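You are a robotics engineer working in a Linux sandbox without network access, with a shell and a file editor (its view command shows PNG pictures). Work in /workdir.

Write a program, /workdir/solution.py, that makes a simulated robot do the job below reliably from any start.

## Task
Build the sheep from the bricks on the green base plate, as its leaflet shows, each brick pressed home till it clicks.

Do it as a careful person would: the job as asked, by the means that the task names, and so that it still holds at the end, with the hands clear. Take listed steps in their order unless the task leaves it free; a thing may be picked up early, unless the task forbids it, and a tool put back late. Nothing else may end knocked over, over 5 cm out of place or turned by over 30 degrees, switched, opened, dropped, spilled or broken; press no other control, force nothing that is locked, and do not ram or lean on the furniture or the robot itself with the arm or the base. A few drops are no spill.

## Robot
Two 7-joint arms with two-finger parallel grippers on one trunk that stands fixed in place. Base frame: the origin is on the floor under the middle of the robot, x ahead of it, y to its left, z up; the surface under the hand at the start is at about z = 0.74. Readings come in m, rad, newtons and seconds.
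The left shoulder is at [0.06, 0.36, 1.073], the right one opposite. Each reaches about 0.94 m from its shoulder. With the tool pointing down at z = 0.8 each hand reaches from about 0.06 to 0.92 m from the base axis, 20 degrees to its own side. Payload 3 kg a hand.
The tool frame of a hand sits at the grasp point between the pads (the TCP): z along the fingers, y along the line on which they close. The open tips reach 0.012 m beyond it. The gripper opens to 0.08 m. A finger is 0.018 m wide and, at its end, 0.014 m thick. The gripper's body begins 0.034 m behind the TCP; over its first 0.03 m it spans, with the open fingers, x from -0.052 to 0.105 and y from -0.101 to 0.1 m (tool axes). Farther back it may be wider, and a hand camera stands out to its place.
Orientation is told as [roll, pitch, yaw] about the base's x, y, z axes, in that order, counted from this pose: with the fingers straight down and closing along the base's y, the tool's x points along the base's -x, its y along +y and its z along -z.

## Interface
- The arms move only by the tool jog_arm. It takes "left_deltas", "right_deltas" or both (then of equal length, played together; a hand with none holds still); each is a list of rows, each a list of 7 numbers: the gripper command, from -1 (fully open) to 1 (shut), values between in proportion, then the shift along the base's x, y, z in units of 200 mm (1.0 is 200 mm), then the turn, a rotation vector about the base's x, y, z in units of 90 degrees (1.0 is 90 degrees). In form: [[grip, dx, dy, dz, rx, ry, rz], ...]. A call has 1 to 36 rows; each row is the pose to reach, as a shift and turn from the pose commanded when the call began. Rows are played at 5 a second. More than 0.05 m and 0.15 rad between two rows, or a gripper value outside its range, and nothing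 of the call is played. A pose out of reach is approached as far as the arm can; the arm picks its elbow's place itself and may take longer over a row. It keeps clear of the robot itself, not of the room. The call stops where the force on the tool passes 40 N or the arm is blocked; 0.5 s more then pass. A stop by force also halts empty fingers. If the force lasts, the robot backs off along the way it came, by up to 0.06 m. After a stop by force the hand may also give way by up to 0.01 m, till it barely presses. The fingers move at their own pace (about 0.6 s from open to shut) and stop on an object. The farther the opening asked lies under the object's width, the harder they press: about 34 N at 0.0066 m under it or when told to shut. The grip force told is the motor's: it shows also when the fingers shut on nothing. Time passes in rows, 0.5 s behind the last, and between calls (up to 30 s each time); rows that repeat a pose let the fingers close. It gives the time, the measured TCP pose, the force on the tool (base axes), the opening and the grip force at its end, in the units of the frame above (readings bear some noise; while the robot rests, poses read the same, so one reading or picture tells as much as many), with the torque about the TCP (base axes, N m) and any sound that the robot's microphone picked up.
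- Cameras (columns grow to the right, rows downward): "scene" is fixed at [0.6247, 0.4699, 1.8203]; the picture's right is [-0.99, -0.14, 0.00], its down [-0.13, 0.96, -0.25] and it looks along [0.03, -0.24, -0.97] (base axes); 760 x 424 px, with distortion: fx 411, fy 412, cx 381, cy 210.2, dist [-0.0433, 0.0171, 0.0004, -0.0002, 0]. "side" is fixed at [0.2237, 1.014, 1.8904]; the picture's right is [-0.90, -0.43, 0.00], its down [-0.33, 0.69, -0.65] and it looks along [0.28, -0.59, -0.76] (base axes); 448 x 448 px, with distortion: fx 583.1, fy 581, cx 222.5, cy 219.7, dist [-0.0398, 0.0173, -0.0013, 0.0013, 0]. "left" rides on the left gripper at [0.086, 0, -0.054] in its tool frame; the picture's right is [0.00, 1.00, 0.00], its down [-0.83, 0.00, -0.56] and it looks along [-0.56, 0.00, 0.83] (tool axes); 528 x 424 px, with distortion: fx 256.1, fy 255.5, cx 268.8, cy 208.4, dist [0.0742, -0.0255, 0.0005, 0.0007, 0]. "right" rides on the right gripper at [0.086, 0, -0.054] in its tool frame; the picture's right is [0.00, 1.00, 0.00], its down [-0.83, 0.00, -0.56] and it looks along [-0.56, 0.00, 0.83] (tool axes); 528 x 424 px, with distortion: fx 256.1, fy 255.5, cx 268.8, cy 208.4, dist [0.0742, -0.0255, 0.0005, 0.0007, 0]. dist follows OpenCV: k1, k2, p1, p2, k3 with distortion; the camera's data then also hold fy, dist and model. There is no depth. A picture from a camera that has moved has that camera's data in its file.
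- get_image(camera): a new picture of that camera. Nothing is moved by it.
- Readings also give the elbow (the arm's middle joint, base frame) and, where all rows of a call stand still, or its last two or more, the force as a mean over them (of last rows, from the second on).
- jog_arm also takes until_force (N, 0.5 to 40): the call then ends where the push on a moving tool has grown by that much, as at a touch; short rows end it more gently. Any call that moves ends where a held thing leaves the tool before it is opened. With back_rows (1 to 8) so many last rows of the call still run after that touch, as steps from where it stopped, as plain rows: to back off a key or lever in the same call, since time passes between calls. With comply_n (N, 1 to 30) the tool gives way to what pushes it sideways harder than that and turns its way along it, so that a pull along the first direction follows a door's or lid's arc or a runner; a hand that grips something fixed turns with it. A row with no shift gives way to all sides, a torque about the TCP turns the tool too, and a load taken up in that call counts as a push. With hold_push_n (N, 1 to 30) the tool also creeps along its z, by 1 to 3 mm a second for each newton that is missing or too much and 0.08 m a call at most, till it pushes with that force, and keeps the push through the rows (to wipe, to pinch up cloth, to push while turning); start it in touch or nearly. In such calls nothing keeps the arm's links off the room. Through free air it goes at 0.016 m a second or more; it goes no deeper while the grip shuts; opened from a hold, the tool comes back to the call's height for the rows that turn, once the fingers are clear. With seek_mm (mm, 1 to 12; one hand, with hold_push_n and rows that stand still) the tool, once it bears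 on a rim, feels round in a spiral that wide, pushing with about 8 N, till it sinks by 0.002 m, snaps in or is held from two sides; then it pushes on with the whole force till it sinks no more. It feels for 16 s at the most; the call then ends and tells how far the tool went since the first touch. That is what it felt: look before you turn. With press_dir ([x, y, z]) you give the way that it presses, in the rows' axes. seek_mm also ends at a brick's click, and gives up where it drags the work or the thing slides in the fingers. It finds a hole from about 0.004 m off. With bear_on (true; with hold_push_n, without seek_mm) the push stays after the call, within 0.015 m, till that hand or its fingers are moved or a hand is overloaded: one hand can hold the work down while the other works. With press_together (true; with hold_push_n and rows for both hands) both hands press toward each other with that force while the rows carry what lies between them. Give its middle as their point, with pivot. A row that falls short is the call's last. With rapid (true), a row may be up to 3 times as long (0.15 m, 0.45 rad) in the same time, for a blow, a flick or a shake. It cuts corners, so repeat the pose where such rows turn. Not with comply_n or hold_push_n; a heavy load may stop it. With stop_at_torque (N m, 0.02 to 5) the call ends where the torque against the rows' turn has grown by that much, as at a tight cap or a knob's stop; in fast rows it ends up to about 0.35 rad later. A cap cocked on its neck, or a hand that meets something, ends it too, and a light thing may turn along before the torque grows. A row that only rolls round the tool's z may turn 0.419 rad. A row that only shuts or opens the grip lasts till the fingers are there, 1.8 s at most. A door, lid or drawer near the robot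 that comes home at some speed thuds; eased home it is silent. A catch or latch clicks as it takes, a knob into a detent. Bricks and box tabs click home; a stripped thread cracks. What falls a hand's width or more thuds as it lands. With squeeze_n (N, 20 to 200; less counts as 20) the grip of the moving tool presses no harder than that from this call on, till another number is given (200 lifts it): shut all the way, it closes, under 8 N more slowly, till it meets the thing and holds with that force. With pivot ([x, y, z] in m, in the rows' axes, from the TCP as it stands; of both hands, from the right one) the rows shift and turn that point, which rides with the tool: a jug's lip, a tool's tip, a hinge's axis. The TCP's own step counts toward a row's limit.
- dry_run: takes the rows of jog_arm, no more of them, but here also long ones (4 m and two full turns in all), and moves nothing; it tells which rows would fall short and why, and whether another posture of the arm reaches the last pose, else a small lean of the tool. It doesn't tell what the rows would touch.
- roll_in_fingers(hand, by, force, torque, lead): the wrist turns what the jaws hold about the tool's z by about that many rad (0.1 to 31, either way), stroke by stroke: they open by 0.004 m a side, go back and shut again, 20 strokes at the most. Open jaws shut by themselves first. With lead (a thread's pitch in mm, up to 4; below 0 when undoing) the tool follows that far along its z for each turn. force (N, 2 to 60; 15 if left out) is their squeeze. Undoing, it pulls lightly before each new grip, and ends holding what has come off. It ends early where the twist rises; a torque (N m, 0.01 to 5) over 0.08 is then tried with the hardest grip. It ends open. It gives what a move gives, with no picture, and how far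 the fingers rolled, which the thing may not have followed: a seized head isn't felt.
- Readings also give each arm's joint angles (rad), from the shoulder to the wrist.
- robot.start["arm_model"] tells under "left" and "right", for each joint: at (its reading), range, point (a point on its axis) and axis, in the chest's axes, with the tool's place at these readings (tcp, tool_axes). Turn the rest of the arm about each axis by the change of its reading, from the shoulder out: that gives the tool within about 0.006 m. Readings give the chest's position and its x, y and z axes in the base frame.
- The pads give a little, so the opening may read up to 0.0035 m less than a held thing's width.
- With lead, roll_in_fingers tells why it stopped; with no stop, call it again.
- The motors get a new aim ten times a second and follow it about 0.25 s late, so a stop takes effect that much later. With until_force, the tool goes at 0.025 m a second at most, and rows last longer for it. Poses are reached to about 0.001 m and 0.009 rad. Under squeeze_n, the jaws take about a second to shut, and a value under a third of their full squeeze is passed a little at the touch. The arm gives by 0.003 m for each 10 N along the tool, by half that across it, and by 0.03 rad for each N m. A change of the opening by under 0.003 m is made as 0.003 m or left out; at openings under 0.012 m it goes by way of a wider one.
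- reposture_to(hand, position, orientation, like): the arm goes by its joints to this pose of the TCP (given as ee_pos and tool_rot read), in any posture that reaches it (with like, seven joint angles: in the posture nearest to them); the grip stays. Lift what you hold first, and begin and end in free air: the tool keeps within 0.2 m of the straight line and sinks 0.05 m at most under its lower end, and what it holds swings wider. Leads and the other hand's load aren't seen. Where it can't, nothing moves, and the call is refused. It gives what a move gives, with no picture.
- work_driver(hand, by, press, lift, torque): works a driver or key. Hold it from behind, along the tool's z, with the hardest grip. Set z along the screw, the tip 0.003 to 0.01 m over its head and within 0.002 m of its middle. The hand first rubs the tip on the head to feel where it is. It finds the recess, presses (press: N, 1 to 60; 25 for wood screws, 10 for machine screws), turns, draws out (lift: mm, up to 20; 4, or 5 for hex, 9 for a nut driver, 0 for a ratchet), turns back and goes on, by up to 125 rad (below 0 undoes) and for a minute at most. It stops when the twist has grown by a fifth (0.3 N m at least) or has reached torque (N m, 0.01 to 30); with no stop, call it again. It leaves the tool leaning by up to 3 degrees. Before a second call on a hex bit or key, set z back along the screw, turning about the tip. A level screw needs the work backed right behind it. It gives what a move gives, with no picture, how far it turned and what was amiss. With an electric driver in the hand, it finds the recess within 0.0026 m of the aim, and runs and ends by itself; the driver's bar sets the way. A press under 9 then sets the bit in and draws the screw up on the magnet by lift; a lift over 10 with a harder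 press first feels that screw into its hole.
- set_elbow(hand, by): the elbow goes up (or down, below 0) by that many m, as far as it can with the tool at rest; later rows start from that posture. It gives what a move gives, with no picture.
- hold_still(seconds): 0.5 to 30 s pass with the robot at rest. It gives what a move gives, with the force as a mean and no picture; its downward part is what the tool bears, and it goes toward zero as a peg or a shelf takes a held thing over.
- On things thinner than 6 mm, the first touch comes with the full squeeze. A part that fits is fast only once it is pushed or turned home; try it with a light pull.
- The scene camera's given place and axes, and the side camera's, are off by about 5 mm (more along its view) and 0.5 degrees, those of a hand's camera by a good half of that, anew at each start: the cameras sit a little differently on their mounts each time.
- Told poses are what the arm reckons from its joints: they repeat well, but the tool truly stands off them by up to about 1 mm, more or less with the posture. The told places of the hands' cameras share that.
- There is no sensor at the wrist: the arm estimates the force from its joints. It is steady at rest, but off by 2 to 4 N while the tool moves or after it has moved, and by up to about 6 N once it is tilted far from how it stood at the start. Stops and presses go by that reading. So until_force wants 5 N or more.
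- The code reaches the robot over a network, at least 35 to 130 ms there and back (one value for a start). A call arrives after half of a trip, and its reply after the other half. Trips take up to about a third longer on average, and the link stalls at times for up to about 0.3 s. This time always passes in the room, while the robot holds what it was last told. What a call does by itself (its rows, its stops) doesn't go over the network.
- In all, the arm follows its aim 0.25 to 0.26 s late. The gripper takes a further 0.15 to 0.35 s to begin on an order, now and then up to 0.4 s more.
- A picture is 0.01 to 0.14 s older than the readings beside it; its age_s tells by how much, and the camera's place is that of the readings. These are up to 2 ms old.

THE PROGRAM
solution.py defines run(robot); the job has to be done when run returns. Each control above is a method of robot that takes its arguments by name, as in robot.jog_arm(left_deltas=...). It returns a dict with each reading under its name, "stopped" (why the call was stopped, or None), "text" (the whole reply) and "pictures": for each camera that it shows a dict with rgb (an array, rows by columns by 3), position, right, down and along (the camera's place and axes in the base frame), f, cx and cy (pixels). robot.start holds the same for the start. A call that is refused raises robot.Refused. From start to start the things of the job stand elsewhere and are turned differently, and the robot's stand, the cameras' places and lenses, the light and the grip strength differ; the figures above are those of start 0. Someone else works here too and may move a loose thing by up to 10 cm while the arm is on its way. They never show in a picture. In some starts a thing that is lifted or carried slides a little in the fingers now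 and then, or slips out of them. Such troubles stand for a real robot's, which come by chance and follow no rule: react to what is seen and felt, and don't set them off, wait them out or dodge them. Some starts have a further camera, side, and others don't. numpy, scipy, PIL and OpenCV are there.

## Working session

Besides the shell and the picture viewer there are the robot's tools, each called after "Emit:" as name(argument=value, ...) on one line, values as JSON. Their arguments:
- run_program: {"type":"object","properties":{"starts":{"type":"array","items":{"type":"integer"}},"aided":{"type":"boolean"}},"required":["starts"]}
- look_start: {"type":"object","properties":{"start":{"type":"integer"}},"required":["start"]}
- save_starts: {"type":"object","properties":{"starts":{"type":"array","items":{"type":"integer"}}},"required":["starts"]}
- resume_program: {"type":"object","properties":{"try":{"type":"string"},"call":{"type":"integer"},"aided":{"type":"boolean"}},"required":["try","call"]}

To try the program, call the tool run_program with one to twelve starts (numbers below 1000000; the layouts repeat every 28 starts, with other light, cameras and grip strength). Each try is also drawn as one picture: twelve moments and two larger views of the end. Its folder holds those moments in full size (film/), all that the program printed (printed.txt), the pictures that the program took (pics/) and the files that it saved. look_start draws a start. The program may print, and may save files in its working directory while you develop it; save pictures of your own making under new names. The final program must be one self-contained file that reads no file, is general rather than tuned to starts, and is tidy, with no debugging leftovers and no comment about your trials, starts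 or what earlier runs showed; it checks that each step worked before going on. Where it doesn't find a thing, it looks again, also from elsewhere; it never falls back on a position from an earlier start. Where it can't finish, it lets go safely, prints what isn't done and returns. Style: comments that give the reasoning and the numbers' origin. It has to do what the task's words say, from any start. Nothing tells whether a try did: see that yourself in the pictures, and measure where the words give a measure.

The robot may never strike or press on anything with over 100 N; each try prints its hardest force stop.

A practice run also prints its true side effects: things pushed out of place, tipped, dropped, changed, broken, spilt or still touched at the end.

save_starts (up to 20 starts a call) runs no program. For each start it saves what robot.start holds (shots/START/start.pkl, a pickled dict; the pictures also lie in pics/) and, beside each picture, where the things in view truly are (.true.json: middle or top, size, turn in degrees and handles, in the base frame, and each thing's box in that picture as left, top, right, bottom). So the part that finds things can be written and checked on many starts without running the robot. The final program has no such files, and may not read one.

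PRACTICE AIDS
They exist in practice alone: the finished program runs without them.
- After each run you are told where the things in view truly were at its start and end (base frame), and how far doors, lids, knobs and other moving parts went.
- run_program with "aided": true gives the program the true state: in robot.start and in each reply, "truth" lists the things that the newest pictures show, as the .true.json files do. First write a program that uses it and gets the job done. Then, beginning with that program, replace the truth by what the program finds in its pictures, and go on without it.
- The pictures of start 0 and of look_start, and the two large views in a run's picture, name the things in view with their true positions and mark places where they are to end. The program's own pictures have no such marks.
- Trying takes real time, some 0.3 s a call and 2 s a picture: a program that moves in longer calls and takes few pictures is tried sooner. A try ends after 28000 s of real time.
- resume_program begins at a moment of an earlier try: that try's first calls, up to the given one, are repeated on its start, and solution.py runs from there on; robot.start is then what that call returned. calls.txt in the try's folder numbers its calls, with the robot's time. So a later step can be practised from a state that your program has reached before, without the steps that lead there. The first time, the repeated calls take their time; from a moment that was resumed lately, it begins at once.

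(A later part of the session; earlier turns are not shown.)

```bash
cd /workdir && cat src/b_view.py src/c_hand.py
```

```text
# ----------------------------------------------------------------------------
# Pictures, and fitting models to their edges
# ----------------------------------------------------------------------------


class View:
    """A picture with its camera's frame (x right, y down, z along the view)."""

    def __init__(self, picture, tool, mount, opening):
        self.tool, self.camera = tool, tool @ mount
        self.fingers = [solid.moved(tool) for solid in finger_solids(opening)]
        self.carried = []
        self.focal = np.array([picture["f"], picture.get("fy", picture["f"])])
        self.centre = np.array([picture["cx"], picture["cy"]])
        self.dist = np.array(picture.get("dist", np.zeros(5)), float)
        self.image = cv2.GaussianBlur(np.asarray(picture["rgb"], np.float32), (0, 0), 0.7)
        self.size = np.array(self.image.shape[1::-1])

    @property
    def eye(self):
        return self.camera[:3, 3]

    def pixels(self, local):
        """Pixels of points given in the camera's frame (OpenCV's lens model)."""
        depth = np.maximum(local[..., 2], 1e-3)
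        x, y = local[..., 0] / depth, local[..., 1] / depth
        k1, k2, p1, p2, k3 = self.dist
        # The polynomial folds back far outside the picture, so it is capped there.
        r2 = np.minimum(x * x + y * y, 2.0)
        radial = 1 + r2 * (k1 + r2 * (k2 + r2 * k3))
        bent = np.stack([x * radial + 2 * p1 * x * y + p2 * (r2 + 2 * x * x),
                         y * radial + 2 * p2 * x * y + p1 * (r2 + 2 * y * y)], axis=-1)
        return bent * self.focal + self.centre

    def project(self, points):
        return self.pixels(apply(inverse(self.camera), points))

    def inside(self, pixels, border=3):
        return ((pixels >= border) & (pixels <= self.size - 1 - border)).all(axis=-1)

    def on_level(self, pixels, z):
        """Where the pixels' lines of sight meet the height z."""
        bent = ((np.asarray(pixels, float) - self.centre) / self.focal).reshape(-1, 1, 2)
        plain = cv2.undistortPoints(bent, np.eye(3), self.dist).reshape(-1, 2)
        rays = np.c_[plain, np.ones(len(plain))] @ self.camera[:3, :3].T
        return self.eye + rays * ((z - self.eye[2]) / np.minimum(rays[:, 2], -1e-3))[:, None]

    def edges_of(self, model, pose, blockers=()):
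        """The edge samples of a model at this pose that the picture can show."""
        back = inverse(pose)
        others = [s.moved(back) for s in [*self.fingers, *blockers]]
        edges = model.seen_edges(apply(back, self.eye), others)
        return edges[self.inside(self.project(apply(pose, edges[:, :3])), 6)]

    def across(self, edges, to_camera):
        """Pixels of edge samples, and the directions across the edges there
        (outward on a circle seen from above)."""
        points, tangents = edges[:, :3], edges[:, 3:6]
        at = self.pixels(apply(to_camera, points))
        along = self.pixels(apply(to_camera, points + 1e-4 * tangents)) - at
        along /= np.maximum(np.linalg.norm(along, axis=1, keepdims=True), 1e-9)
        return at, np.c_[-along[:, 1], along[:, 0]]

    def contrast(self, at, normals, dark, reach):
        """Offsets across each edge (pixels) and the colour's slope at them."""
        offsets = np.arange(-reach - 0.5, reach + 0.6, 0.5)
        spots = at[:, None] + normals[:, None] * offsets[:, None]
        sideways = 0.8 * np.c_[normals[:, 1], -normals[:, 0]][:, None]
        colour = sum(cv2.remap(self.image, (spots + k * sideways).astype(np.float32), None,
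                               cv2.INTER_CUBIC, borderMode=cv2.BORDER_REPLICATE)
                     for k in (-1, 0, 1)) / 3
        return offsets[1:-1], steepness(colour[:, 2:] - colour[:, :-2], dark[:, None])


FAINT_EDGE = 5.0  # grey levels a pixel: some five times what the grain gives
GOOD_FIT = 0.42   # the share of a model's edges that must be found; the right thing gives 0.5 to 0.8


def steepness(change, dark):
    """The size of a change of colour. Where the inner side is known to be dark,
    only a rise counts; that tells a hole's rim from the stud's outer edge."""
    fits = (dark == 0) | (change.sum(axis=-1) > 0)
    return np.linalg.norm(change, axis=-1) * fits


def sureness(slope):
    return slope ** 2 / (slope ** 2 + FAINT_EDGE ** 2)


def edge_offsets(view, at, normals, dark, reach):
    """For each sample the offset to the clearest edge nearby, and how sure that is."""
    offsets, slope = view.contrast(at, normals, dark, np.ceil(reach) + 0.5)
    left, mid, right = slope[:, :-2], slope[:, 1:-1], slope[:, 2:]
    peak = (mid >= left) & (mid > right)
    bend = np.minimum(left - 2 * mid + right, -1e-6)
    where = offsets[1:-1] + np.clip(0.25 * (left - right) / bend, -0.25, 0.25)
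    merit = peak * np.sqrt(mid) * sureness(mid) * np.exp(-(where / reach) ** 2)
    best = np.arange(len(at)), merit.argmax(axis=1)
    return where[best], (peak * sureness(mid))[best]


def fit_edges(terms, spread):
    """Find the parameters that lay model edges on the edges of pictures.

    terms holds (view, edges, function from the parameters to the model's frame
    in the camera's). The parameters start at 0, and spread tells how far each
    is expected to stray from there. Gives them and the share of edge found.
    """
    spread = np.array(spread, float)
    x = np.zeros(len(spread))
    terms = [term for term in terms if len(term[1])]
    if not terms:
        return x, 0.0
    for reach in (2, 1.5, 1, 1):
        rows, misses, weights = [], [], []
        for view, edges, to_camera in terms:
            now = to_camera(x)
            at, normals = view.across(edges, now)
            offset, sure = edge_offsets(view, at, normals, edges[:, 6], reach)
            row = np.zeros((len(at), len(x)))
            for k, nudge in enumerate(np.eye(len(x)) * 1e-5):
                nudged = to_camera(x + nudge)
                if not np.array_equal(nudged, now):
                    shift = view.pixels(apply(nudged, edges[:, :3])) - at
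                    row[:, k] = (shift * normals).sum(axis=1) / 1e-5
            rows.append(row)
            misses.append(offset)
            weights.append(sure)
        rows, misses, weights = np.vstack(rows), np.hstack(misses), np.hstack(weights)
        change = np.zeros(len(x))
        for _ in range(6):
            # Cauchy weights shed samples that caught a wrong edge. A sample counts
            # as good to one pixel only, since its neighbours share its error.
            w = weights / (1 + ((misses - rows @ change) / (0.4 * reach)) ** 2)
            change = np.linalg.solve(rows.T @ (rows * w[:, None]) + np.diag(spread ** -2),
                                     rows.T @ (w * misses) - x / spread ** 2)
        x += change
    return x, float(np.mean(weights * np.exp(-((misses - rows @ change) / 0.7) ** 2)))


def best_pose(view, edges, poses):
    """Of many poses of a model, the one whose edges meet the most contrast."""
    if len(edges) == 0:
        return poses[len(poses) // 2]
    edges = edges[np.random.default_rng(0).permutation(len(edges))[:400]]
    points = edges[:, :3]
    to_camera = inverse(view.camera) @ np.array(poses)
    _, normals = view.across(edges, to_camera[len(poses) // 2])
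    at = view.pixels(points @ to_camera[:, :3, :3].transpose(0, 2, 1) + to_camera[:, None, :3, 3])
    ahead, behind = (cv2.remap(view.image, (at + k * normals).astype(np.float32), None,
                               cv2.INTER_LINEAR, borderMode=cv2.BORDER_REPLICATE)
                     for k in (0.7, -0.7))
    slope = steepness(ahead - behind, edges[:, 6]) / 1.4
    return poses[(slope / (slope + 2 * FAINT_EDGE)).mean(axis=1).argmax()]


def steps_within(limit, step):
    count = int(round(limit / step))
    return np.arange(-count, count + 1) * step


def slid(pose, x, y, yaw):
    """A pose shifted over the table and turned about its own origin."""
    moved = frame(turn=(0, 0, yaw)) @ pose
    moved[:3, 3] = pose[:3, 3] + (x, y, 0)
    return moved


def fit_on_table(view, model, pose, shift=0.003, turn=0.05, blockers=()):
    """Refine the pose of a thing that lies on the table; gives it and its quality."""
    pixel = np.linalg.norm(view.eye - pose[:3, 3]) / view.focal[0]
    size = np.linalg.norm(model.edges[:, :2], axis=1).max()
    grid = steps_within(shift, max(pixel, shift / 8))
    turned = [slid(pose, 0, 0, yaw) for yaw in steps_within(turn, max(pixel / size, turn / 6))]
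    shifts = np.zeros((len(grid) ** 2, 4, 4))
    shifts[:, :2, 3] = list(itertools.product(grid, grid))
    pose = best_pose(view, view.edges_of(model, pose, blockers),
                     (np.array(turned)[:, None] + shifts).reshape(-1, 4, 4))
    back = inverse(view.camera)
    x, quality = fit_edges([(view, view.edges_of(model, pose, blockers),
                             lambda x: back @ slid(pose, *x))], (0.005, 0.005, 0.2))
    return slid(pose, *x), quality


def fit_in_space(view, model, pose, spread, blockers=()):
    """Refine a pose in all six ways; spread holds three shifts and three turns."""
    seen = inverse(view.camera) @ pose
    x, quality = fit_edges([(view, view.edges_of(model, pose, blockers),
                             lambda x: seen @ frame(x[:3], x[3:]))], spread)
    return pose @ frame(x[:3], x[3:]), quality


def told_camera(picture):
    u, _, vt = np.linalg.svd(np.array([picture[k] for k in ("right", "down", "along")]).T)
    camera = np.eye(4)
    camera[:3, :3], camera[:3, 3] = u @ vt, picture["position"]
    return camera


def fit_mount(view, opening):
    """Where the camera truly sits on the hand, from where it sees the pads.

    Its told place is off by some 3 mm and 0.3 degrees. The pads fix it best right
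    between the jaws, which is where it matters. Gives the mount and its quality.
    """
    edges, grid = pad_edges(opening), steps_within(0.011, 0.0008)
    shifts = np.tile(np.eye(4), (len(grid) ** 3, 1, 1))
    shifts[:, :3, 3] = list(itertools.product(grid, grid, grid))
    seen = inverse(view.camera) @ best_pose(view, edges, view.tool @ shifts)
    x, quality = fit_edges([(view, edges, lambda x: frame(x[:3], x[3:]) @ seen)],
                           [0.003] * 6)
    return inverse(frame(x[:3], x[3:]) @ seen), quality


def level_mount(view, opening, plate):
    """A better mount from the pads and the bare base plate together. The plate is
    wide and lies at a known height, so it tells the distance that the pads can't."""
    seen, lying = inverse(view.camera) @ view.tool, inverse(view.tool)
    x, _ = fit_edges([(view, pad_edges(opening), lambda x: seen @ frame(x[:3], x[3:6])),
                      (view, view.edges_of(BASE.model, plate),
                       lambda x: seen @ frame(x[:3], x[3:6]) @ lying @ slid(plate, *x[6:]))],
                     [0.003] * 6 + [0.005, 0.005, 0.1])
    return inverse(seen @ frame(x[:3], x[3:6]))


# ----------------------------------------------------------------------------
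# Moving a hand. Its pose is (x, y, z, yaw, tilt): the jaws always stay level,
# and a tilt above 0 swings the camera up, so that it looks more steeply down.
# ----------------------------------------------------------------------------

UP = np.array([0, 0, 1.0, 0, 0])
JAW_ROOM = 0.008  # the jaws open this much wider than a brick


class Snag(Exception):
    """Something went otherwise than planned, so the step must be begun afresh."""


def tool_frame(pose):
    return flat(*pose[:4]) @ frame(turn=(0, pose[4], 0)) @ np.diag([-1.0, 1, -1, 1])


def pose_of(tool):
    yaw = np.arctan2(-tool[0, 1], tool[1, 1])
    forward = tool[0, 2] * np.cos(yaw) + tool[1, 2] * np.sin(yaw)
    return np.array([*tool[:3, 3], yaw, np.arctan2(-forward, -tool[2, 2])])


def pose_bringing(held, target):
    """The hand's pose that brings a brick, held thus in the tool's frame, to the target."""
    pose = pose_of(target @ inverse(held))
    pose[:3] += target[:3, 3] - (tool_frame(pose) @ held)[:3, 3]
    return pose


def jaw_width(shape, held):
    """The width of a brick between the jaws, as held in the tool's frame."""
    return 2 * shape.half[np.abs(held[1, :2]).argmax()]


def between(start, goal, count):
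    """Even steps from start to goal, without the start."""
    return np.linspace(start, goal, int(np.ceil(max(count, 1))) + 1)[1:]


class Hand:
    """One arm with its gripper and camera. While it holds a brick, load is that
    brick's step and held its pose in the tool's frame."""

    def __init__(self, robot, side):
        self.robot, self.side = robot, side
        model = robot.start["arm_model"][side]
        self.shoulder = np.add(model["point"][0], robot.start["chest position"])
        # The last joint turns 164 degrees either way from this yaw (counted from
        # the direction in which the arm points).
        self.middle_yaw = np.mean(model["range"][6])
        self.sounds, self.load, self.held = [], None, None
        self.note(robot.start)
        self.aim, self.commanded, self.asked_opening = self.pose, self.tool, self.opening
        self.mount = inverse(self.tool) @ told_camera(robot.start["pictures"][side])
        self.calibrated = False

    def note(self, reply):
        turn = Rotation.from_euler("xyz", reply[f"{self.side}_tool_rot"]).as_rotvec()
        self.tool = frame(reply[f"{self.side}_ee_pos"], turn) @ tool_frame(np.zeros(5))
        self.pose = self.unwound(pose_of(self.tool))
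        self.opening = reply[f"{self.side}_opening"]
        self.force = np.array(reply[f"{self.side}_contact_force"])
        self.sounds += re.findall("click|pop", str(reply.get("heard", "")))

    def polar(self, pose):
        """A pose as (radius, bearing, z, twist, tilt) about the shoulder; the twist
        tells how far the wrist stands from the middle of its range."""
        x, y = pose[:2] - self.shoulder[:2]
        bearing = np.arctan2(y, x)
        return np.array([np.hypot(x, y), bearing, pose[2],
                         wrap(pose[3] - bearing - self.middle_yaw), pose[4]])

    def from_polar(self, polar):
        radius, bearing, z, twist, tilt = polar
        x, y = self.shoulder[:2] + radius * np.array([np.cos(bearing), np.sin(bearing)])
        return np.array([x, y, z, bearing + self.middle_yaw + twist, tilt])

    def unwound(self, pose):
        """The same pose with its yaw counted as the wrist must turn to get there."""
        return self.from_polar(self.polar(pose))

    def reaches(self, pose, spare=0.0):
        """Whether the arm can take a pose. By its model the wrist's joint lies 0.207 m
        behind the tool and 0.088 m aside, and gets 0.2 to 0.719 m from the shoulder."""
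        axis = tool_frame(pose)[:3, 2]
        back = self.shoulder - (pose[:3] - 0.207 * axis)
        aside = back - axis * (back @ axis)
        stretch = np.linalg.norm(back - 0.088 * aside / np.linalg.norm(aside))
        return 0.215 + spare < stretch < 0.712 - spare and abs(self.polar(pose)[3]) < 2.6 - 5 * spare

    def play(self, poses, **options):
        """Run through poses and come to rest at the last; raises Snag if stopped."""
        grip = float(np.clip(1 - 2 * self.asked_opening / FULL_OPENING, -1, 1))
        # 16 rows turn by less than half a turn, so their rotation vectors never wrap.
        for first in range(0, len(poses), 16):
            part, back = poses[first:first + 16], inverse(self.commanded)
            # The interface counts in units of 0.2 m and 90 degrees.
            rows = [[grip, *(pose[:3] - self.commanded[:3, 3]) / 0.2,
                     *rotvec(tool_frame(pose) @ back) / (np.pi / 2)] for pose in [*part, part[-1]]]
            reply = self.robot.jog_arm(**{f"{self.side}_deltas": rows}, **options)
            self.note(reply)
            trouble = reply["stopped"] or next((key for key in reply if "out of reach" in key), None)
            self.aim = self.pose if trouble else part[-1]
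            self.commanded = self.tool if trouble else tool_frame(self.aim)
            if trouble:
                raise Snag(f"the {self.side} arm stopped: {trouble}")

    def move(self, goal, stride=0.04, **options):
        """Go straight to a pose."""
        way = self.unwound(goal) - self.aim
        count = max(np.linalg.norm(way[:3]) / stride, np.linalg.norm(way[3:]) / 0.12)
        self.play(between(self.aim, self.aim + way, count), **options)

    def creep(self, goal, **options):
        """A short, exact move. Friction holds the arm up to 0.6 mm off its aim, and
        by much the same while it keeps going one way, so that is allowed for."""
        self.move(self.unwound(goal) + self.aim - self.pose, 0.004, **options)

    def set_opening(self, opening):
        self.asked_opening = opening
        self.play([self.aim] * 3)

    def lower(self, goal):
        """Go down to a pose, or till something is touched."""
        with contextlib.suppress(Snag):
            self.creep(goal, until_force=8)

    def release(self):
        """Open the jaws just enough to come off the brick."""
        self.load = None
        self.set_opening(min(self.opening + JAW_ROOM, FULL_OPENING))

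    def look(self):
        picture = self.robot.get_image(camera=self.side)["pictures"][self.side]
        if not self.calibrated and self.opening > FULL_OPENING - 0.002:
            mount, quality = fit_mount(View(picture, self.tool, self.mount, self.opening), self.opening)
            if quality > 0.6:
                self.mount, self.calibrated = mount, True
        view = View(picture, self.tool, self.mount, self.opening)
        if self.load:
            view.carried = [self.load.shape.hull.moved(self.tool @ self.held)]
        return view

    def check_grip(self):
        """The pads give by about 1 mm; jaws that have shut farther have lost their brick."""
        if self.opening < jaw_width(self.load.shape, self.held) - 0.004:
            raise Snag(f"the {self.load.name} has slipped")

    def points(self):
        """Points all over the hand and what it holds, in the tool's frame."""
        points = hand_points(round(max(self.opening, self.asked_opening), 3))
        if self.load:
            points = np.vstack([points, apply(self.held, self.load.shape.hull.surface(0.006))])
        return points
```

```bash
cd /workdir && cat src/d_find.py src/e_table.py
```

```text
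# ----------------------------------------------------------------------------
# Finding bricks in a picture
# ----------------------------------------------------------------------------


def silhouette(view, bodies, grow=0):
    """The pixels that convex bodies cover, each given by its corners."""
    mask = np.zeros(view.image.shape[:2], np.uint8)
    for corners in bodies:
        local = apply(inverse(view.camera), corners)
        if local[:, 2].min() > 0.005:
            ring = cv2.convexHull(np.clip(view.pixels(local), -2000, 2000).astype(np.float32))
            cv2.fillConvexPoly(mask, np.round(ring * 16).astype(np.int32), 1, shift=4)
    return grown(mask, grow)


def grown(mask, by):
    kernel = cv2.getStructuringElement(cv2.MORPH_ELLIPSE, (2 * abs(by) + 1,) * 2)
    return (cv2.dilate if by > 0 else cv2.erode)(mask.astype(np.uint8), kernel) > 0


class Colours:
    """A picture's pixels sorted by colour.

    Light and colour cast change from picture to picture, so each pixel is held
    against the table round it, in logarithms: its lightness, blue against red, and
    green against both. A shadow changes the first alone. On the blue-grey table,
    white and black read about -0.3 in blue, red and yellow -1.5, green +0.7 in green.
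    """

    def __init__(self, view, hidden, likely_table):
        red, green, blue = np.log(cv2.GaussianBlur(view.image, (0, 0), 0.7) + 6).transpose(2, 0, 1)
        shades = np.dstack([(red + green + blue) / 3, blue - red, green - (red + blue) / 2])
        sample = likely_table & ~hidden
        usual = np.median(shades[sample if sample.sum() > 2000 else ~hidden], axis=0)
        coarse, shown = shades[::4, ::4], ~hidden[::4, ::4]
        table = usual
        for _ in range(3):
            off = coarse - table
            near = shown & (np.hypot(off[..., 1], off[..., 2]) < 0.12) & (np.abs(off[..., 0]) < 0.5)
            weight = near.astype(np.float32)
            total = cv2.GaussianBlur(coarse * weight[..., None], (0, 0), 8) + 0.01 * usual
            table = total / (cv2.GaussianBlur(weight, (0, 0), 8) + 0.01)[..., None]
        off = shades - cv2.resize(table, tuple(view.size))
        self.light, blue, green = off.transpose(2, 0, 1)
        thing = (np.hypot(blue, green) > 0.16) | (self.light > 0.45) | (self.light < -0.68)
        self.table = ~thing & ~hidden
        thing &= ~hidden
        warm, leafy, dark = blue < -0.85, green > 0.3, self.light < -0.55
        self.masks = {"red": thing & warm & (green < -0.05), "yellow": thing & warm & (green >= -0.05),
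                      "green": thing & ~warm & leafy, "black": thing & ~warm & ~leafy & dark,
                      "white": thing & ~warm & ~leafy & ~dark}
        self.hidden = hidden

    def bare_share(self, outline):
        """How much of an outline shows bare table, of what can be seen of it."""
        core = grown(outline, -1) & ~self.hidden
        return (core & self.table).sum() / max(core.sum(), 1)


class Brick:
    """A brick as seen lying loose. Its distance tells from how far it was
    seen; it is doubtful once a closer look has failed to show it."""

    def __init__(self, kind, pose, distance=np.inf):
        self.kind, self.shape, self.pose = kind, SHAPES[kind[1]], pose
        self.distance, self.doubtful = distance, False
        self.place, self.hull = pose[:3, 3], self.shape.hull.moved(pose)

    def outline(self, view, grow=0):
        return silhouette(view, [apply(self.pose, body) for body in self.shape.outlines], grow)

    def overlaps(self, other):
        return any((np.abs(apply(inverse(a.pose), b.place)[:2]) < a.shape.half + 0.004).all()
                   for a, b in ((self, other), (other, self)))


def middle_of(blob):
    return np.argwhere(blob).mean(axis=0)[::-1]


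def rough_poses(view, shape, merit, middle):
    """Poses of a shape whose outlines gather the most merit from the pixels near
    the middle of a blob, with that merit. A slope gets one for each quarter turn."""
    start = view.on_level(middle, TABLE + shape.height / 2)[0]
    pixel = np.linalg.norm(start - view.eye) / view.focal[0]
    # Worked at 1.5 mm a pixel at the finest.
    scale = min(1.0, pixel / 0.0015)
    half = int((np.linalg.norm(shape.half) + 0.08) / pixel * scale)
    window = cv2.warpAffine(merit, np.c_[np.eye(2) * scale, half - middle * scale], (2 * half,) * 2)
    best = {}
    for yaw in np.arange(0, shape.period - 0.01, np.radians(10)):
        pose = flat(*start[:2], TABLE, yaw)
        corners = (view.project(apply(pose, shape.hull.corners)) - middle) * scale
        low = np.floor(corners.min(axis=0))
        size = np.ceil(corners.max(axis=0) - low).astype(int) + 1
        if size.max() >= 2 * half:
            continue
        stencil = np.zeros(size[::-1], np.float32)
        ring = cv2.convexHull((corners - low).astype(np.float32))
        cv2.fillConvexPoly(stencil, np.round(ring * 16).astype(np.int32), 1.0, shift=4)
        _, gain, _, at = cv2.minMaxLoc(cv2.matchTemplate(window, stencil, cv2.TM_CCORR))
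        pose[:2, 3] = view.on_level(middle + (at - low - half) / scale, start[2])[0, :2]
        sector = int(yaw / (np.pi / 2)) if shape.form == "slope" else 0
        if sector not in best or gain > best[sector][0]:
            best[sector] = gain, pose
    return [(gain / scale ** 2, pose) for gain, pose in best.values()]


def best_brick(view, colours, blob, family):
    """The brick that best explains a blob, by its outline and by its edges."""
    area, guesses = blob.sum(), []
    for kind in KINDS:
        own = blob & colours.masks[kind[0]]
        if kind[0] in family and own.sum() > 0.15 * area:
            # Glare whitens a black slope and shade blackens a white wall, so the
            # family's other colour counts too. Bare table counts against.
            merit = (0.7 * blob + 0.3 * own - 1.0 * colours.table - 0.05).astype(np.float32)
            guesses += [(gain / area, kind, pose)
                        for gain, pose in rough_poses(view, SHAPES[kind[1]], merit, middle_of(blob))]
    best, best_score, most = None, 0, max((guess[0] for guess in guesses), default=0)
    for gain, kind, pose in guesses:
        if gain < most - 0.15:
            continue
        shape = SHAPES[kind[1]]
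        turn = np.pi / 4 if shape.form == "round" else 0.18
        pose, quality = fit_on_table(view, shape.model, pose, 0.004, turn)
        brick = Brick(kind, pose, np.linalg.norm(pose[:3, 3] - view.eye))
        outline = brick.outline(view)
        bare = colours.bare_share(outline)
        own = (outline & colours.masks[kind[0]]).sum() / max((outline & ~colours.hidden).sum(), 1)
        score = quality + (outline & blob).sum() / area - 2 * bare + 0.2 * own
        brick.quality, brick.score = quality, score  #DEV
        if quality > GOOD_FIT and bare < 0.15 and own > 0.35 and score > best_score:
            best, best_score = brick, score
    return best


def stands_free(view, colours, brick):
    """Whether a brick is seen whole and with table round it, unlike one in print."""
    outline = brick.outline(view)
    ring = grown(outline, 7) & ~grown(outline, 3) & ~colours.hidden
    brick.ring = round((ring & colours.table).sum() / max(ring.sum(), 1), 2)  #DEV
    return (view.inside(view.project(brick.hull.corners), 1).all()
            and (outline & colours.hidden).sum() < 0.04 * outline.sum()
            and (ring & colours.table).sum() > 0.5 * ring.sum())


def find_bricks(view, colours, known):
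    """The bricks in a picture, leaving out blobs that lie within the known pixels."""
    found = []
    for family in (("red",), ("yellow",), ("black", "white")):
        rest = np.any([colours.masks[colour] for colour in family], axis=0)
        # A blob of several bricks gives them up one by one.
        for _ in range(3):
            count, labels = cv2.connectedComponents(grown(grown(rest, -2), 2).astype(np.uint8))
            rest = np.zeros_like(rest)
            for blob in (labels == k for k in range(1, count)):
                distance = np.linalg.norm(view.on_level(middle_of(blob), TABLE)[0] - view.eye)
                area = (blob & ~known).sum() * (distance / view.focal[0]) ** 2
                # The smallest brick shows 5 square cm, and a few together 150.
                if distance > 0.7 or not 0.00025 < area < 0.015:
                    continue
                brick = best_brick(view, colours, blob, family)
                if brick:
                    found += [brick] if stands_free(view, colours, brick) else []
                    rest |= blob & ~brick.outline(view, 2)
    return found


def find_plate(view, colours, model, yaw):
    """The pose of the base plate with what is built on it, or None. Of the two ways
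    round that it can be taken, the one nearer to the given yaw is."""
    green = grown(grown(colours.masks["green"], -2), 2)
    merit = (green - 1.0 * colours.table - 0.05).astype(np.float32)
    count, labels = cv2.connectedComponents(grown(green, 12).astype(np.uint8))
    best, best_quality = None, GOOD_FIT
    for blob in (green & (labels == k) for k in range(1, count)):
        for _, pose in rough_poses(view, BASE, merit, middle_of(blob)) if blob.sum() > 800 else ():
            pose = slid(pose, 0, 0, yaw + wrap(yaw_of(pose) - yaw, np.pi) - yaw_of(pose))
            pose, quality = fit_on_table(view, model, pose, 0.006, 0.1)
            # Its studs also match a row off, so its outline must be right as well.
            corners = apply(pose, BASE.hull.corners)
            outline = silhouette(view, [corners])
            if (quality > best_quality and view.inside(view.project(corners)).all()
                    and colours.bare_share(outline) < 0.04 and (blob & outline).sum() > 0.96 * blob.sum()):
                best, best_quality = pose, quality
    return best


# ----------------------------------------------------------------------------
# What is known of the table
# ----------------------------------------------------------------------------

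CELL = 0.005
MAP_CORNER, MAP_SIZE = np.array([0.1, -0.9]), np.array([220, 420])
MAP_SPOTS = np.dstack([*(np.indices(MAP_SIZE) * CELL + MAP_CORNER[:, None, None]),
                       np.full(MAP_SIZE, TABLE)])
# Till more is known, the stretch right before the robot is taken for table.
AHEAD = (np.abs(MAP_SPOTS[..., :2] - (0.52, 0.1)) < (0.2, 0.5)).all(axis=-1)
LOW_THING = 0.04  # the height allowed for whatever else lies about


def cells_of(points):
    index = np.clip(np.round((points[..., :2] - MAP_CORNER) / CELL), 0, MAP_SIZE - 1).astype(int)
    return index[..., 0], index[..., 1]


class Obstacles:
    """Bodies and a map of heights that the hand must stay above."""

    def __init__(self, solids, heights):
        self.solids, self.heights = solids, heights

    def lift_needed(self, points, margin):
        """How far the points must rise to be clear; 0 if they are."""
        return max(0.0, (self.heights[cells_of(points)] - points[:, 2]).max(),
                   *(solid.lift_needed(points, margin) for solid in self.solids))


class Table:
    """The loose bricks, the base plate with the count of bricks built on it, and
    a map of where nothing else stands."""

    def __init__(self):
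        self.bricks, self.plate, self.built = [], None, 0
        # The sheep is built with its head to the robot's right, as near as may be,
        # which leaves the yellow brick's seat on the near side.
        self.heading = -np.pi / 2
        self.clear, self.top = np.zeros((2, *MAP_SIZE), bool)
        self.heights = np.full(MAP_SIZE, TABLE + LOW_THING)

    def sheep(self, count):
        """The bodies of the plate and of the first count bricks on it."""
        if self.plate is None:
            return []
        return [BASE.hull.moved(self.plate),
                *(step.shape.hull.moved(self.plate @ step.seat) for step in SHEEP[:count])]

    def obstacles(self, built=None, bricks=None):
        """What stands on the table, or will with so much built and these bricks loose."""
        loose = [brick.hull for brick in (self.bricks if bricks is None else bricks)]
        return Obstacles(self.sheep(self.built if built is None else built) + loose, self.heights)

    def colours(self, view, solids):
        """A picture's colours, without the pixels of the hand and of these bodies."""
        hidden = silhouette(view, [solid.corners for solid in view.fingers + view.carried + solids], 4)
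        pixels = np.indices(view.size[::-1] // 4)[::-1].reshape(2, -1).T * 4
        spots = view.on_level(pixels, TABLE)
        likely = (AHEAD | (self.heights == TABLE))[cells_of(spots)]
        likely = cv2.resize(likely.reshape(view.size[::-1] // 4).astype(np.uint8), tuple(view.size)) > 0
        things = silhouette(view, [solid.corners for solid in self.obstacles().solids])
        return Colours(view, hidden, likely & ~things)

    def seek_plate(self, view):
        """Look for the plate anywhere in a picture; tells whether it was found."""
        plate = find_plate(view, self.colours(view, []), BUILT[self.built], self.heading)
        if plate is not None:
            self.plate, self.heading = plate, yaw_of(plate)
        return plate is not None

    def absorb(self, view):
        """Bring all up to date with a picture."""
        colours = self.colours(view, self.sheep(self.built)[1:])
        if self.plate is None or colours.bare_share(silhouette(view, [self.sheep(0)[0].corners])) > 0.15:
            if self.seek_plate(view):
                colours = self.colours(view, self.sheep(self.built)[1:])
        known = silhouette(view, [solid.corners for solid in self.sheep(self.built)], 2)
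        self.bricks = [brick for brick in self.bricks if colours.bare_share(brick.outline(view)) < 0.3]
        for brick in self.bricks:
            if brick.distance < 0.8 * np.linalg.norm(brick.place - view.eye):
                known |= brick.outline(view, 3)
        for new in find_bricks(view, colours, known):
            rivals = [old for old in self.bricks if old.overlaps(new)]
            if all(new.distance < 1.25 * old.distance for old in rivals):
                self.bricks = [old for old in self.bricks if old not in rivals] + [new]
        self.map(view, colours)
        self.bricks = [brick for brick in self.bricks if self.heights[cells_of(brick.place)] <= TABLE + LOW_THING
                       and self.top[cells_of(brick.place)]]

    def map(self, view, colours):
        """Mark bare table as clear, and also the ground under what is known in full."""
        free = grown(colours.table, -1) | silhouette(
            view, [solid.corners for solid in self.obstacles(built=0).solids], 3)
        local = apply(inverse(view.camera), MAP_SPOTS)
        pixels = view.pixels(local)
        seen = view.inside(pixels) & (local[..., 2] > 0) & (np.linalg.norm(local, axis=-1) < 0.7)
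        column, row = np.round(pixels[seen]).astype(int).T
        self.clear[seen] |= free[row, column]
        # Floor and walls can look like the table, but they don't join up with it.
        _, labels = cv2.connectedComponents(grown(self.clear, -2).astype(np.uint8))
        self.top = grown(np.isin(labels, labels[AHEAD & (labels > 0)]), 2)
        # A thing wider than 0.2 m at the back is a card or the wall. A card leans back
        # by 30 degrees, so a ramp a little steeper than 60 degrees covers it.
        taken = grown(grown(~self.top, -1), 1)
        at_back = taken & np.maximum.accumulate(self.top, axis=0) & (MAP_SPOTS[..., 0] > 0.6)
        wide = cv2.blur(at_back.astype(np.float32), (41, 7)) > 0.9
        wide = at_back & (cv2.dilate(wide.astype(np.uint8), np.ones((7, 41))) > 0)
        depth = np.cumsum(np.maximum.accumulate(wide, axis=0), axis=0) * CELL
        tall = cv2.dilate(depth * np.tan(np.radians(62)), np.ones((3, 9)))
        self.heights = TABLE + np.maximum(LOW_THING * grown(taken, 1), tall)

    def free_spots(self):
        """Spots for laying a brick down, and the room round each."""
        taken = (self.heights > TABLE).astype(np.uint8)
        for solid in self.obstacles(built=0).solids:
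            cv2.fillConvexPoly(taken, cv2.convexHull(np.int32(cells_of(solid.corners))[::-1].T.copy()), 1)
        room = cv2.distanceTransform(1 - taken, cv2.DIST_L2, 5) * CELL
        return MAP_SPOTS[::4, ::4].reshape(-1, 3), room[::4, ::4].ravel()
```

```bash
cd /workdir && cat src/f_plan.py
```

```text
# ----------------------------------------------------------------------------
# Choosing grasps, places and ways
# ----------------------------------------------------------------------------

HOVER = 0.05        # a brick is looked at from this far above its grasp
MARGINS = (0.008, 0.0015)  # the room wished for round the hand, and the least that will do


def grip_height(wall, tilt):
    """How high the tool stands over the foot of a wall that it grips. On a low one the
    tips go as deep as is safe; on a brick's they clear the studs beside its seat."""
    tips = 0.0009 if wall < 2 * LAYER else 0.0065
    return tips + TIP * np.cos(tilt) + 0.009 * abs(np.sin(tilt))


class Grasp:
    """A hand's pose round a brick, and how the brick will be held once the jaws shut."""

    def __init__(self, hand, brick, pose, held):
        self.hand, self.brick, self.pose, self.held = hand, brick, hand.unwound(pose), held
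        self.width = jaw_width(brick.shape, held)
        across = np.ptp(brick.hull.corners @ tool_frame(pose)[:3, 1])
        self.opening = round(min(across + JAW_ROOM, FULL_OPENING), 3)
        self.fits = across < self.opening - 0.005

    def possible(self, obstacles, margin, spare=0.0):
        """Whether the hand gets there, and can see the brick from above first."""
        hover = self.pose + HOVER * UP
        if not (self.fits and self.hand.reaches(self.pose, spare) and self.hand.reaches(hover, spare)):
            return False
        tool = tool_frame(self.pose)
        hand = apply(tool, hand_points(self.opening))
        # Jaws that shut askew swing the brick round, which needs room as well.
        swung = apply(tool @ self.held, self.brick.shape.hull.surface(0.008)) + (0, 0, 0.001)
        eye = (tool_frame(hover) @ self.hand.mount)[:3, 3]
        sight = between(self.brick.place + (0, 0, 0.035), eye, 12)
        above = apply(tool_frame(hover), hand_points(FULL_OPENING))
        return not (self.brick.hull.lift_needed(apply(tool, HAND_BODY), 0.002)
                    or obstacles.lift_needed(np.vstack([hand, swung, sight, above]), margin))


def seating_grips(step):
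    """Ways to hold a brick, as poses of the hand in the plate's frame with it seated.

    The jaws shut across the sheep, where nothing is in their way, and right over
    the studs that take the push, so that it doesn't twist the brick.
    """
    x, y, z = step.studs_under(BUILT[SHEEP.index(step)].studs).mean(axis=0)
    if step.shape.form == "round":
        # Its seat is close under the sheep's flank, so the hand must lean away.
        return [np.array([x, y, z + grip_height(step.shape.height, tilt), yaw, tilt])
                for yaw, tilt in np.radians([(45, -18), (70, -22), (90, -25)])]
    if step.aside.any() and step.shape.half.min() < 0.009:
        # The fingers are wider than this brick, and must stay off its neighbour.
        x += 0.003 * step.aside[0]
    return [np.array([x, y, z + grip_height(step.shape.height, 0), yaw, 0]) for yaw in (0, np.pi)]


def direct_grasps(hand, table, brick, step):
    """Grasps from which a brick can go straight onto its seat, the handiest first."""
    grasps, sheep = [], table.obstacles(SHEEP.index(step), [])
    for grip in seating_grips(step):
        tool, held = table.plate @ tool_frame(grip), inverse(tool_frame(grip)) @ step.seat
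        opened = hand_points(round(jaw_width(step.shape, held) + JAW_ROOM, 3))
        if hand.reaches(pose_of(tool)) and not sheep.lift_needed(apply(tool, opened), MARGINS[1]):
            for turn in np.arange(0, 2 * np.pi - 0.1, step.shape.period):
                pose = pose_of(slid(brick.pose, 0, 0, turn) @ inverse(held))
                twists = [hand.polar(each)[3] for each in (hand.pose, pose, pose_of(tool))]
                effort = np.abs(np.diff(twists)).sum() + 20 * abs(grip[4])
                grasps.append((effort, Grasp(hand, brick, pose, held)))
    return [grasp for _, grasp in sorted(grasps, key=lambda pair: pair[0])]


def fetching_grasps(hands, brick):
    """Any grasps that will do to move a brick, the plainest first. A tilt gains reach,
    and so do a grip on the near end and jaws set askew, in line with the arm."""
    shape, grasps = brick.shape, []
    turns = np.radians(np.arange(0, 360, 15 if shape.form == "round" else 90))
    for hand, turn, tilt, askew, along in itertools.product(
            hands, turns, np.radians([0, 15, 25, 35, 45]), np.radians([0, 8, -8, 16, -16, 25, -25]), (0, -1, 1)):
        crosswise = abs(np.sin(turn)) > 0.9
        offset = along * (shape.half[int(crosswise)] - 0.012)
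        if along and offset * along < 0.005:
            continue
        # From front to back, a slope can be held only by the strip at its foot.
        by_foot = crosswise and shape.form == "slope"
        height = grip_height(0 if by_foot else shape.height, tilt)
        grip = flat(0, 0, 0, turn) @ tool_frame([offset, 0, height, 0, tilt])
        pose = pose_of(brick.pose @ grip) + (0, 0, 0, askew, 0)
        if hand.reaches(pose):
            effort = (tilt + 3 * abs(askew) + 10 * abs(offset) + 0.8 * by_foot + 0.2 * hands.index(hand)
                      + 0.05 * abs(hand.polar(pose)[3] - hand.polar(hand.pose)[3]))
            grasps.append((effort, Grasp(hand, brick, pose, inverse(grip))))
    return [grasp for _, grasp in sorted(grasps, key=lambda pair: pair[0])]


def first_possible(grasps, obstacles):
    """The first of the grasps that has room to spare, else the first that just fits."""
    return next((grasp for margin in MARGINS for grasp in grasps if grasp.possible(obstacles, margin)), None)


def resting_place(hand, builder, table):
    """Where the hand can lay its brick down, so that the builder can take it from there."""
    step, obstacles = hand.load, table.obstacles()
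    later = table.obstacles(SHEEP.index(step))
    opened = hand_points(round(jaw_width(step.shape, hand.held) + 2 * JAW_ROOM, 3))
    spots, room = table.free_spots()
    room = room - np.linalg.norm(step.shape.half)
    effort = np.linalg.norm(spots - hand.pose[:3], axis=1) - 5 * np.minimum(room, 0.04)
    yaw = yaw_of(hand.tool @ hand.held)
    for index in np.argsort(effort):
        upright = builder.from_polar(builder.polar(np.array([*spots[index], 0, 0])) * (1, 1, 1, 0, 0))
        if room[index] > 0.015 and builder.reaches(upright + HOVER * UP, 0.02):
            for turn in np.radians([0, 30, -30, 60, -60, 90, -90]):
                place = flat(*spots[index], yaw + turn)
                pose = pose_bringing(hand.held, place)
                if (hand.reaches(pose, 0.03) and hand.reaches(pose + HOVER * UP, 0.03)
                        and not obstacles.lift_needed(apply(tool_frame(pose + 0.0005 * UP), opened), MARGINS[0])
                        and any(grasp.possible(later, MARGINS[0], 0.02) for grasp in
                                direct_grasps(builder, table, Brick(step.kind, place), step))):
                    return place
    return None


def vantage(hand, table, spot, distance):
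    """A pose from which the hand's camera looks down on a spot, or as nearly as it can."""
    obstacles, (_, bearing, _, twist, _) = table.obstacles(), hand.polar(np.array([*spot, 0, 0]))
    outward = np.array([np.cos(bearing), np.sin(bearing), 0])
    yaws = sorted(bearing + np.arange(4) * np.pi / 2,
                  key=lambda yaw: abs(hand.polar(np.array([*spot, yaw, 0]))[3] - hand.polar(hand.pose)[3]))
    for short, farther, yaw in itertools.product((0, 0.05, -0.05, 0.1, 0.15, 0.2, 0.3), (1, 1.3, 1.6), yaws):
        pose = np.array([0, 0, 0, yaw, np.radians(25)])
        camera = tool_frame(pose) @ hand.mount
        pose[:3] = spot - short * outward - camera[:3, 3] - distance * farther * camera[:3, 2]
        if hand.reaches(pose, 0.015) and not obstacles.lift_needed(apply(tool_frame(pose), hand.points()), 0.02):
            return pose
    raise Snag("there is no place to look from")


def route(hand, table, goal):
    """Poses over everything from above the hand to above the goal. The arm draws in,
    swings round its shoulder and reaches out again, which keeps it within its range
    and off the cards at the back. Gives the way that stays lowest."""
    obstacles, points = table.obstacles(), hand.points()
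    ends = np.array([hand.polar(hand.aim), hand.polar(goal)])
    inner, best = ends[ends[:, 0].argmin()], None
    for radius in [inner[0], *(r for r in (0.7, 0.6, 0.5, 0.4) if r < inner[0])]:
        corners = np.array([ends[0], *([radius, end[1], ends[:, 2].max(), end[3], inner[4]] for end in ends), ends[1]])
        way = [corners[0]]
        for a, b in zip(corners, corners[1:]):
            r, bearing, z, twist, tilt = np.abs(b - a)
            count = max(np.linalg.norm([r, bearing * radius, z]) / 0.04, np.hypot(bearing + twist, tilt) / 0.12)
            way += list(between(a, b, count)) if count > 0.01 else []
        way = np.array([hand.from_polar(polar) for polar in way[:-1] + [ends[1]]])
        lowest = []
        for pose in way:
            placed = apply(tool_frame(pose), points)
            # 35 mm clear a loose brick, also one that hasn't been seen.
            lift = max(obstacles.lift_needed(placed, 0.012), TABLE + 0.035 - placed[:, 2].min())
            lowest.append(pose[2] + lift if lift > 0 else 0)
        way[:, 2] = np.maximum(way[:, 2], max(lowest))
        if all(hand.reaches(pose, -0.005) for pose in way[1:-1]) and (not best or max(lowest) < best[0] - 0.03):
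            best = max(lowest), way
            if best[0] < ends[:, 2].max() + 0.03:
                break
    if not best:
        raise Snag("there is no way to get there")
    return best[1]
```

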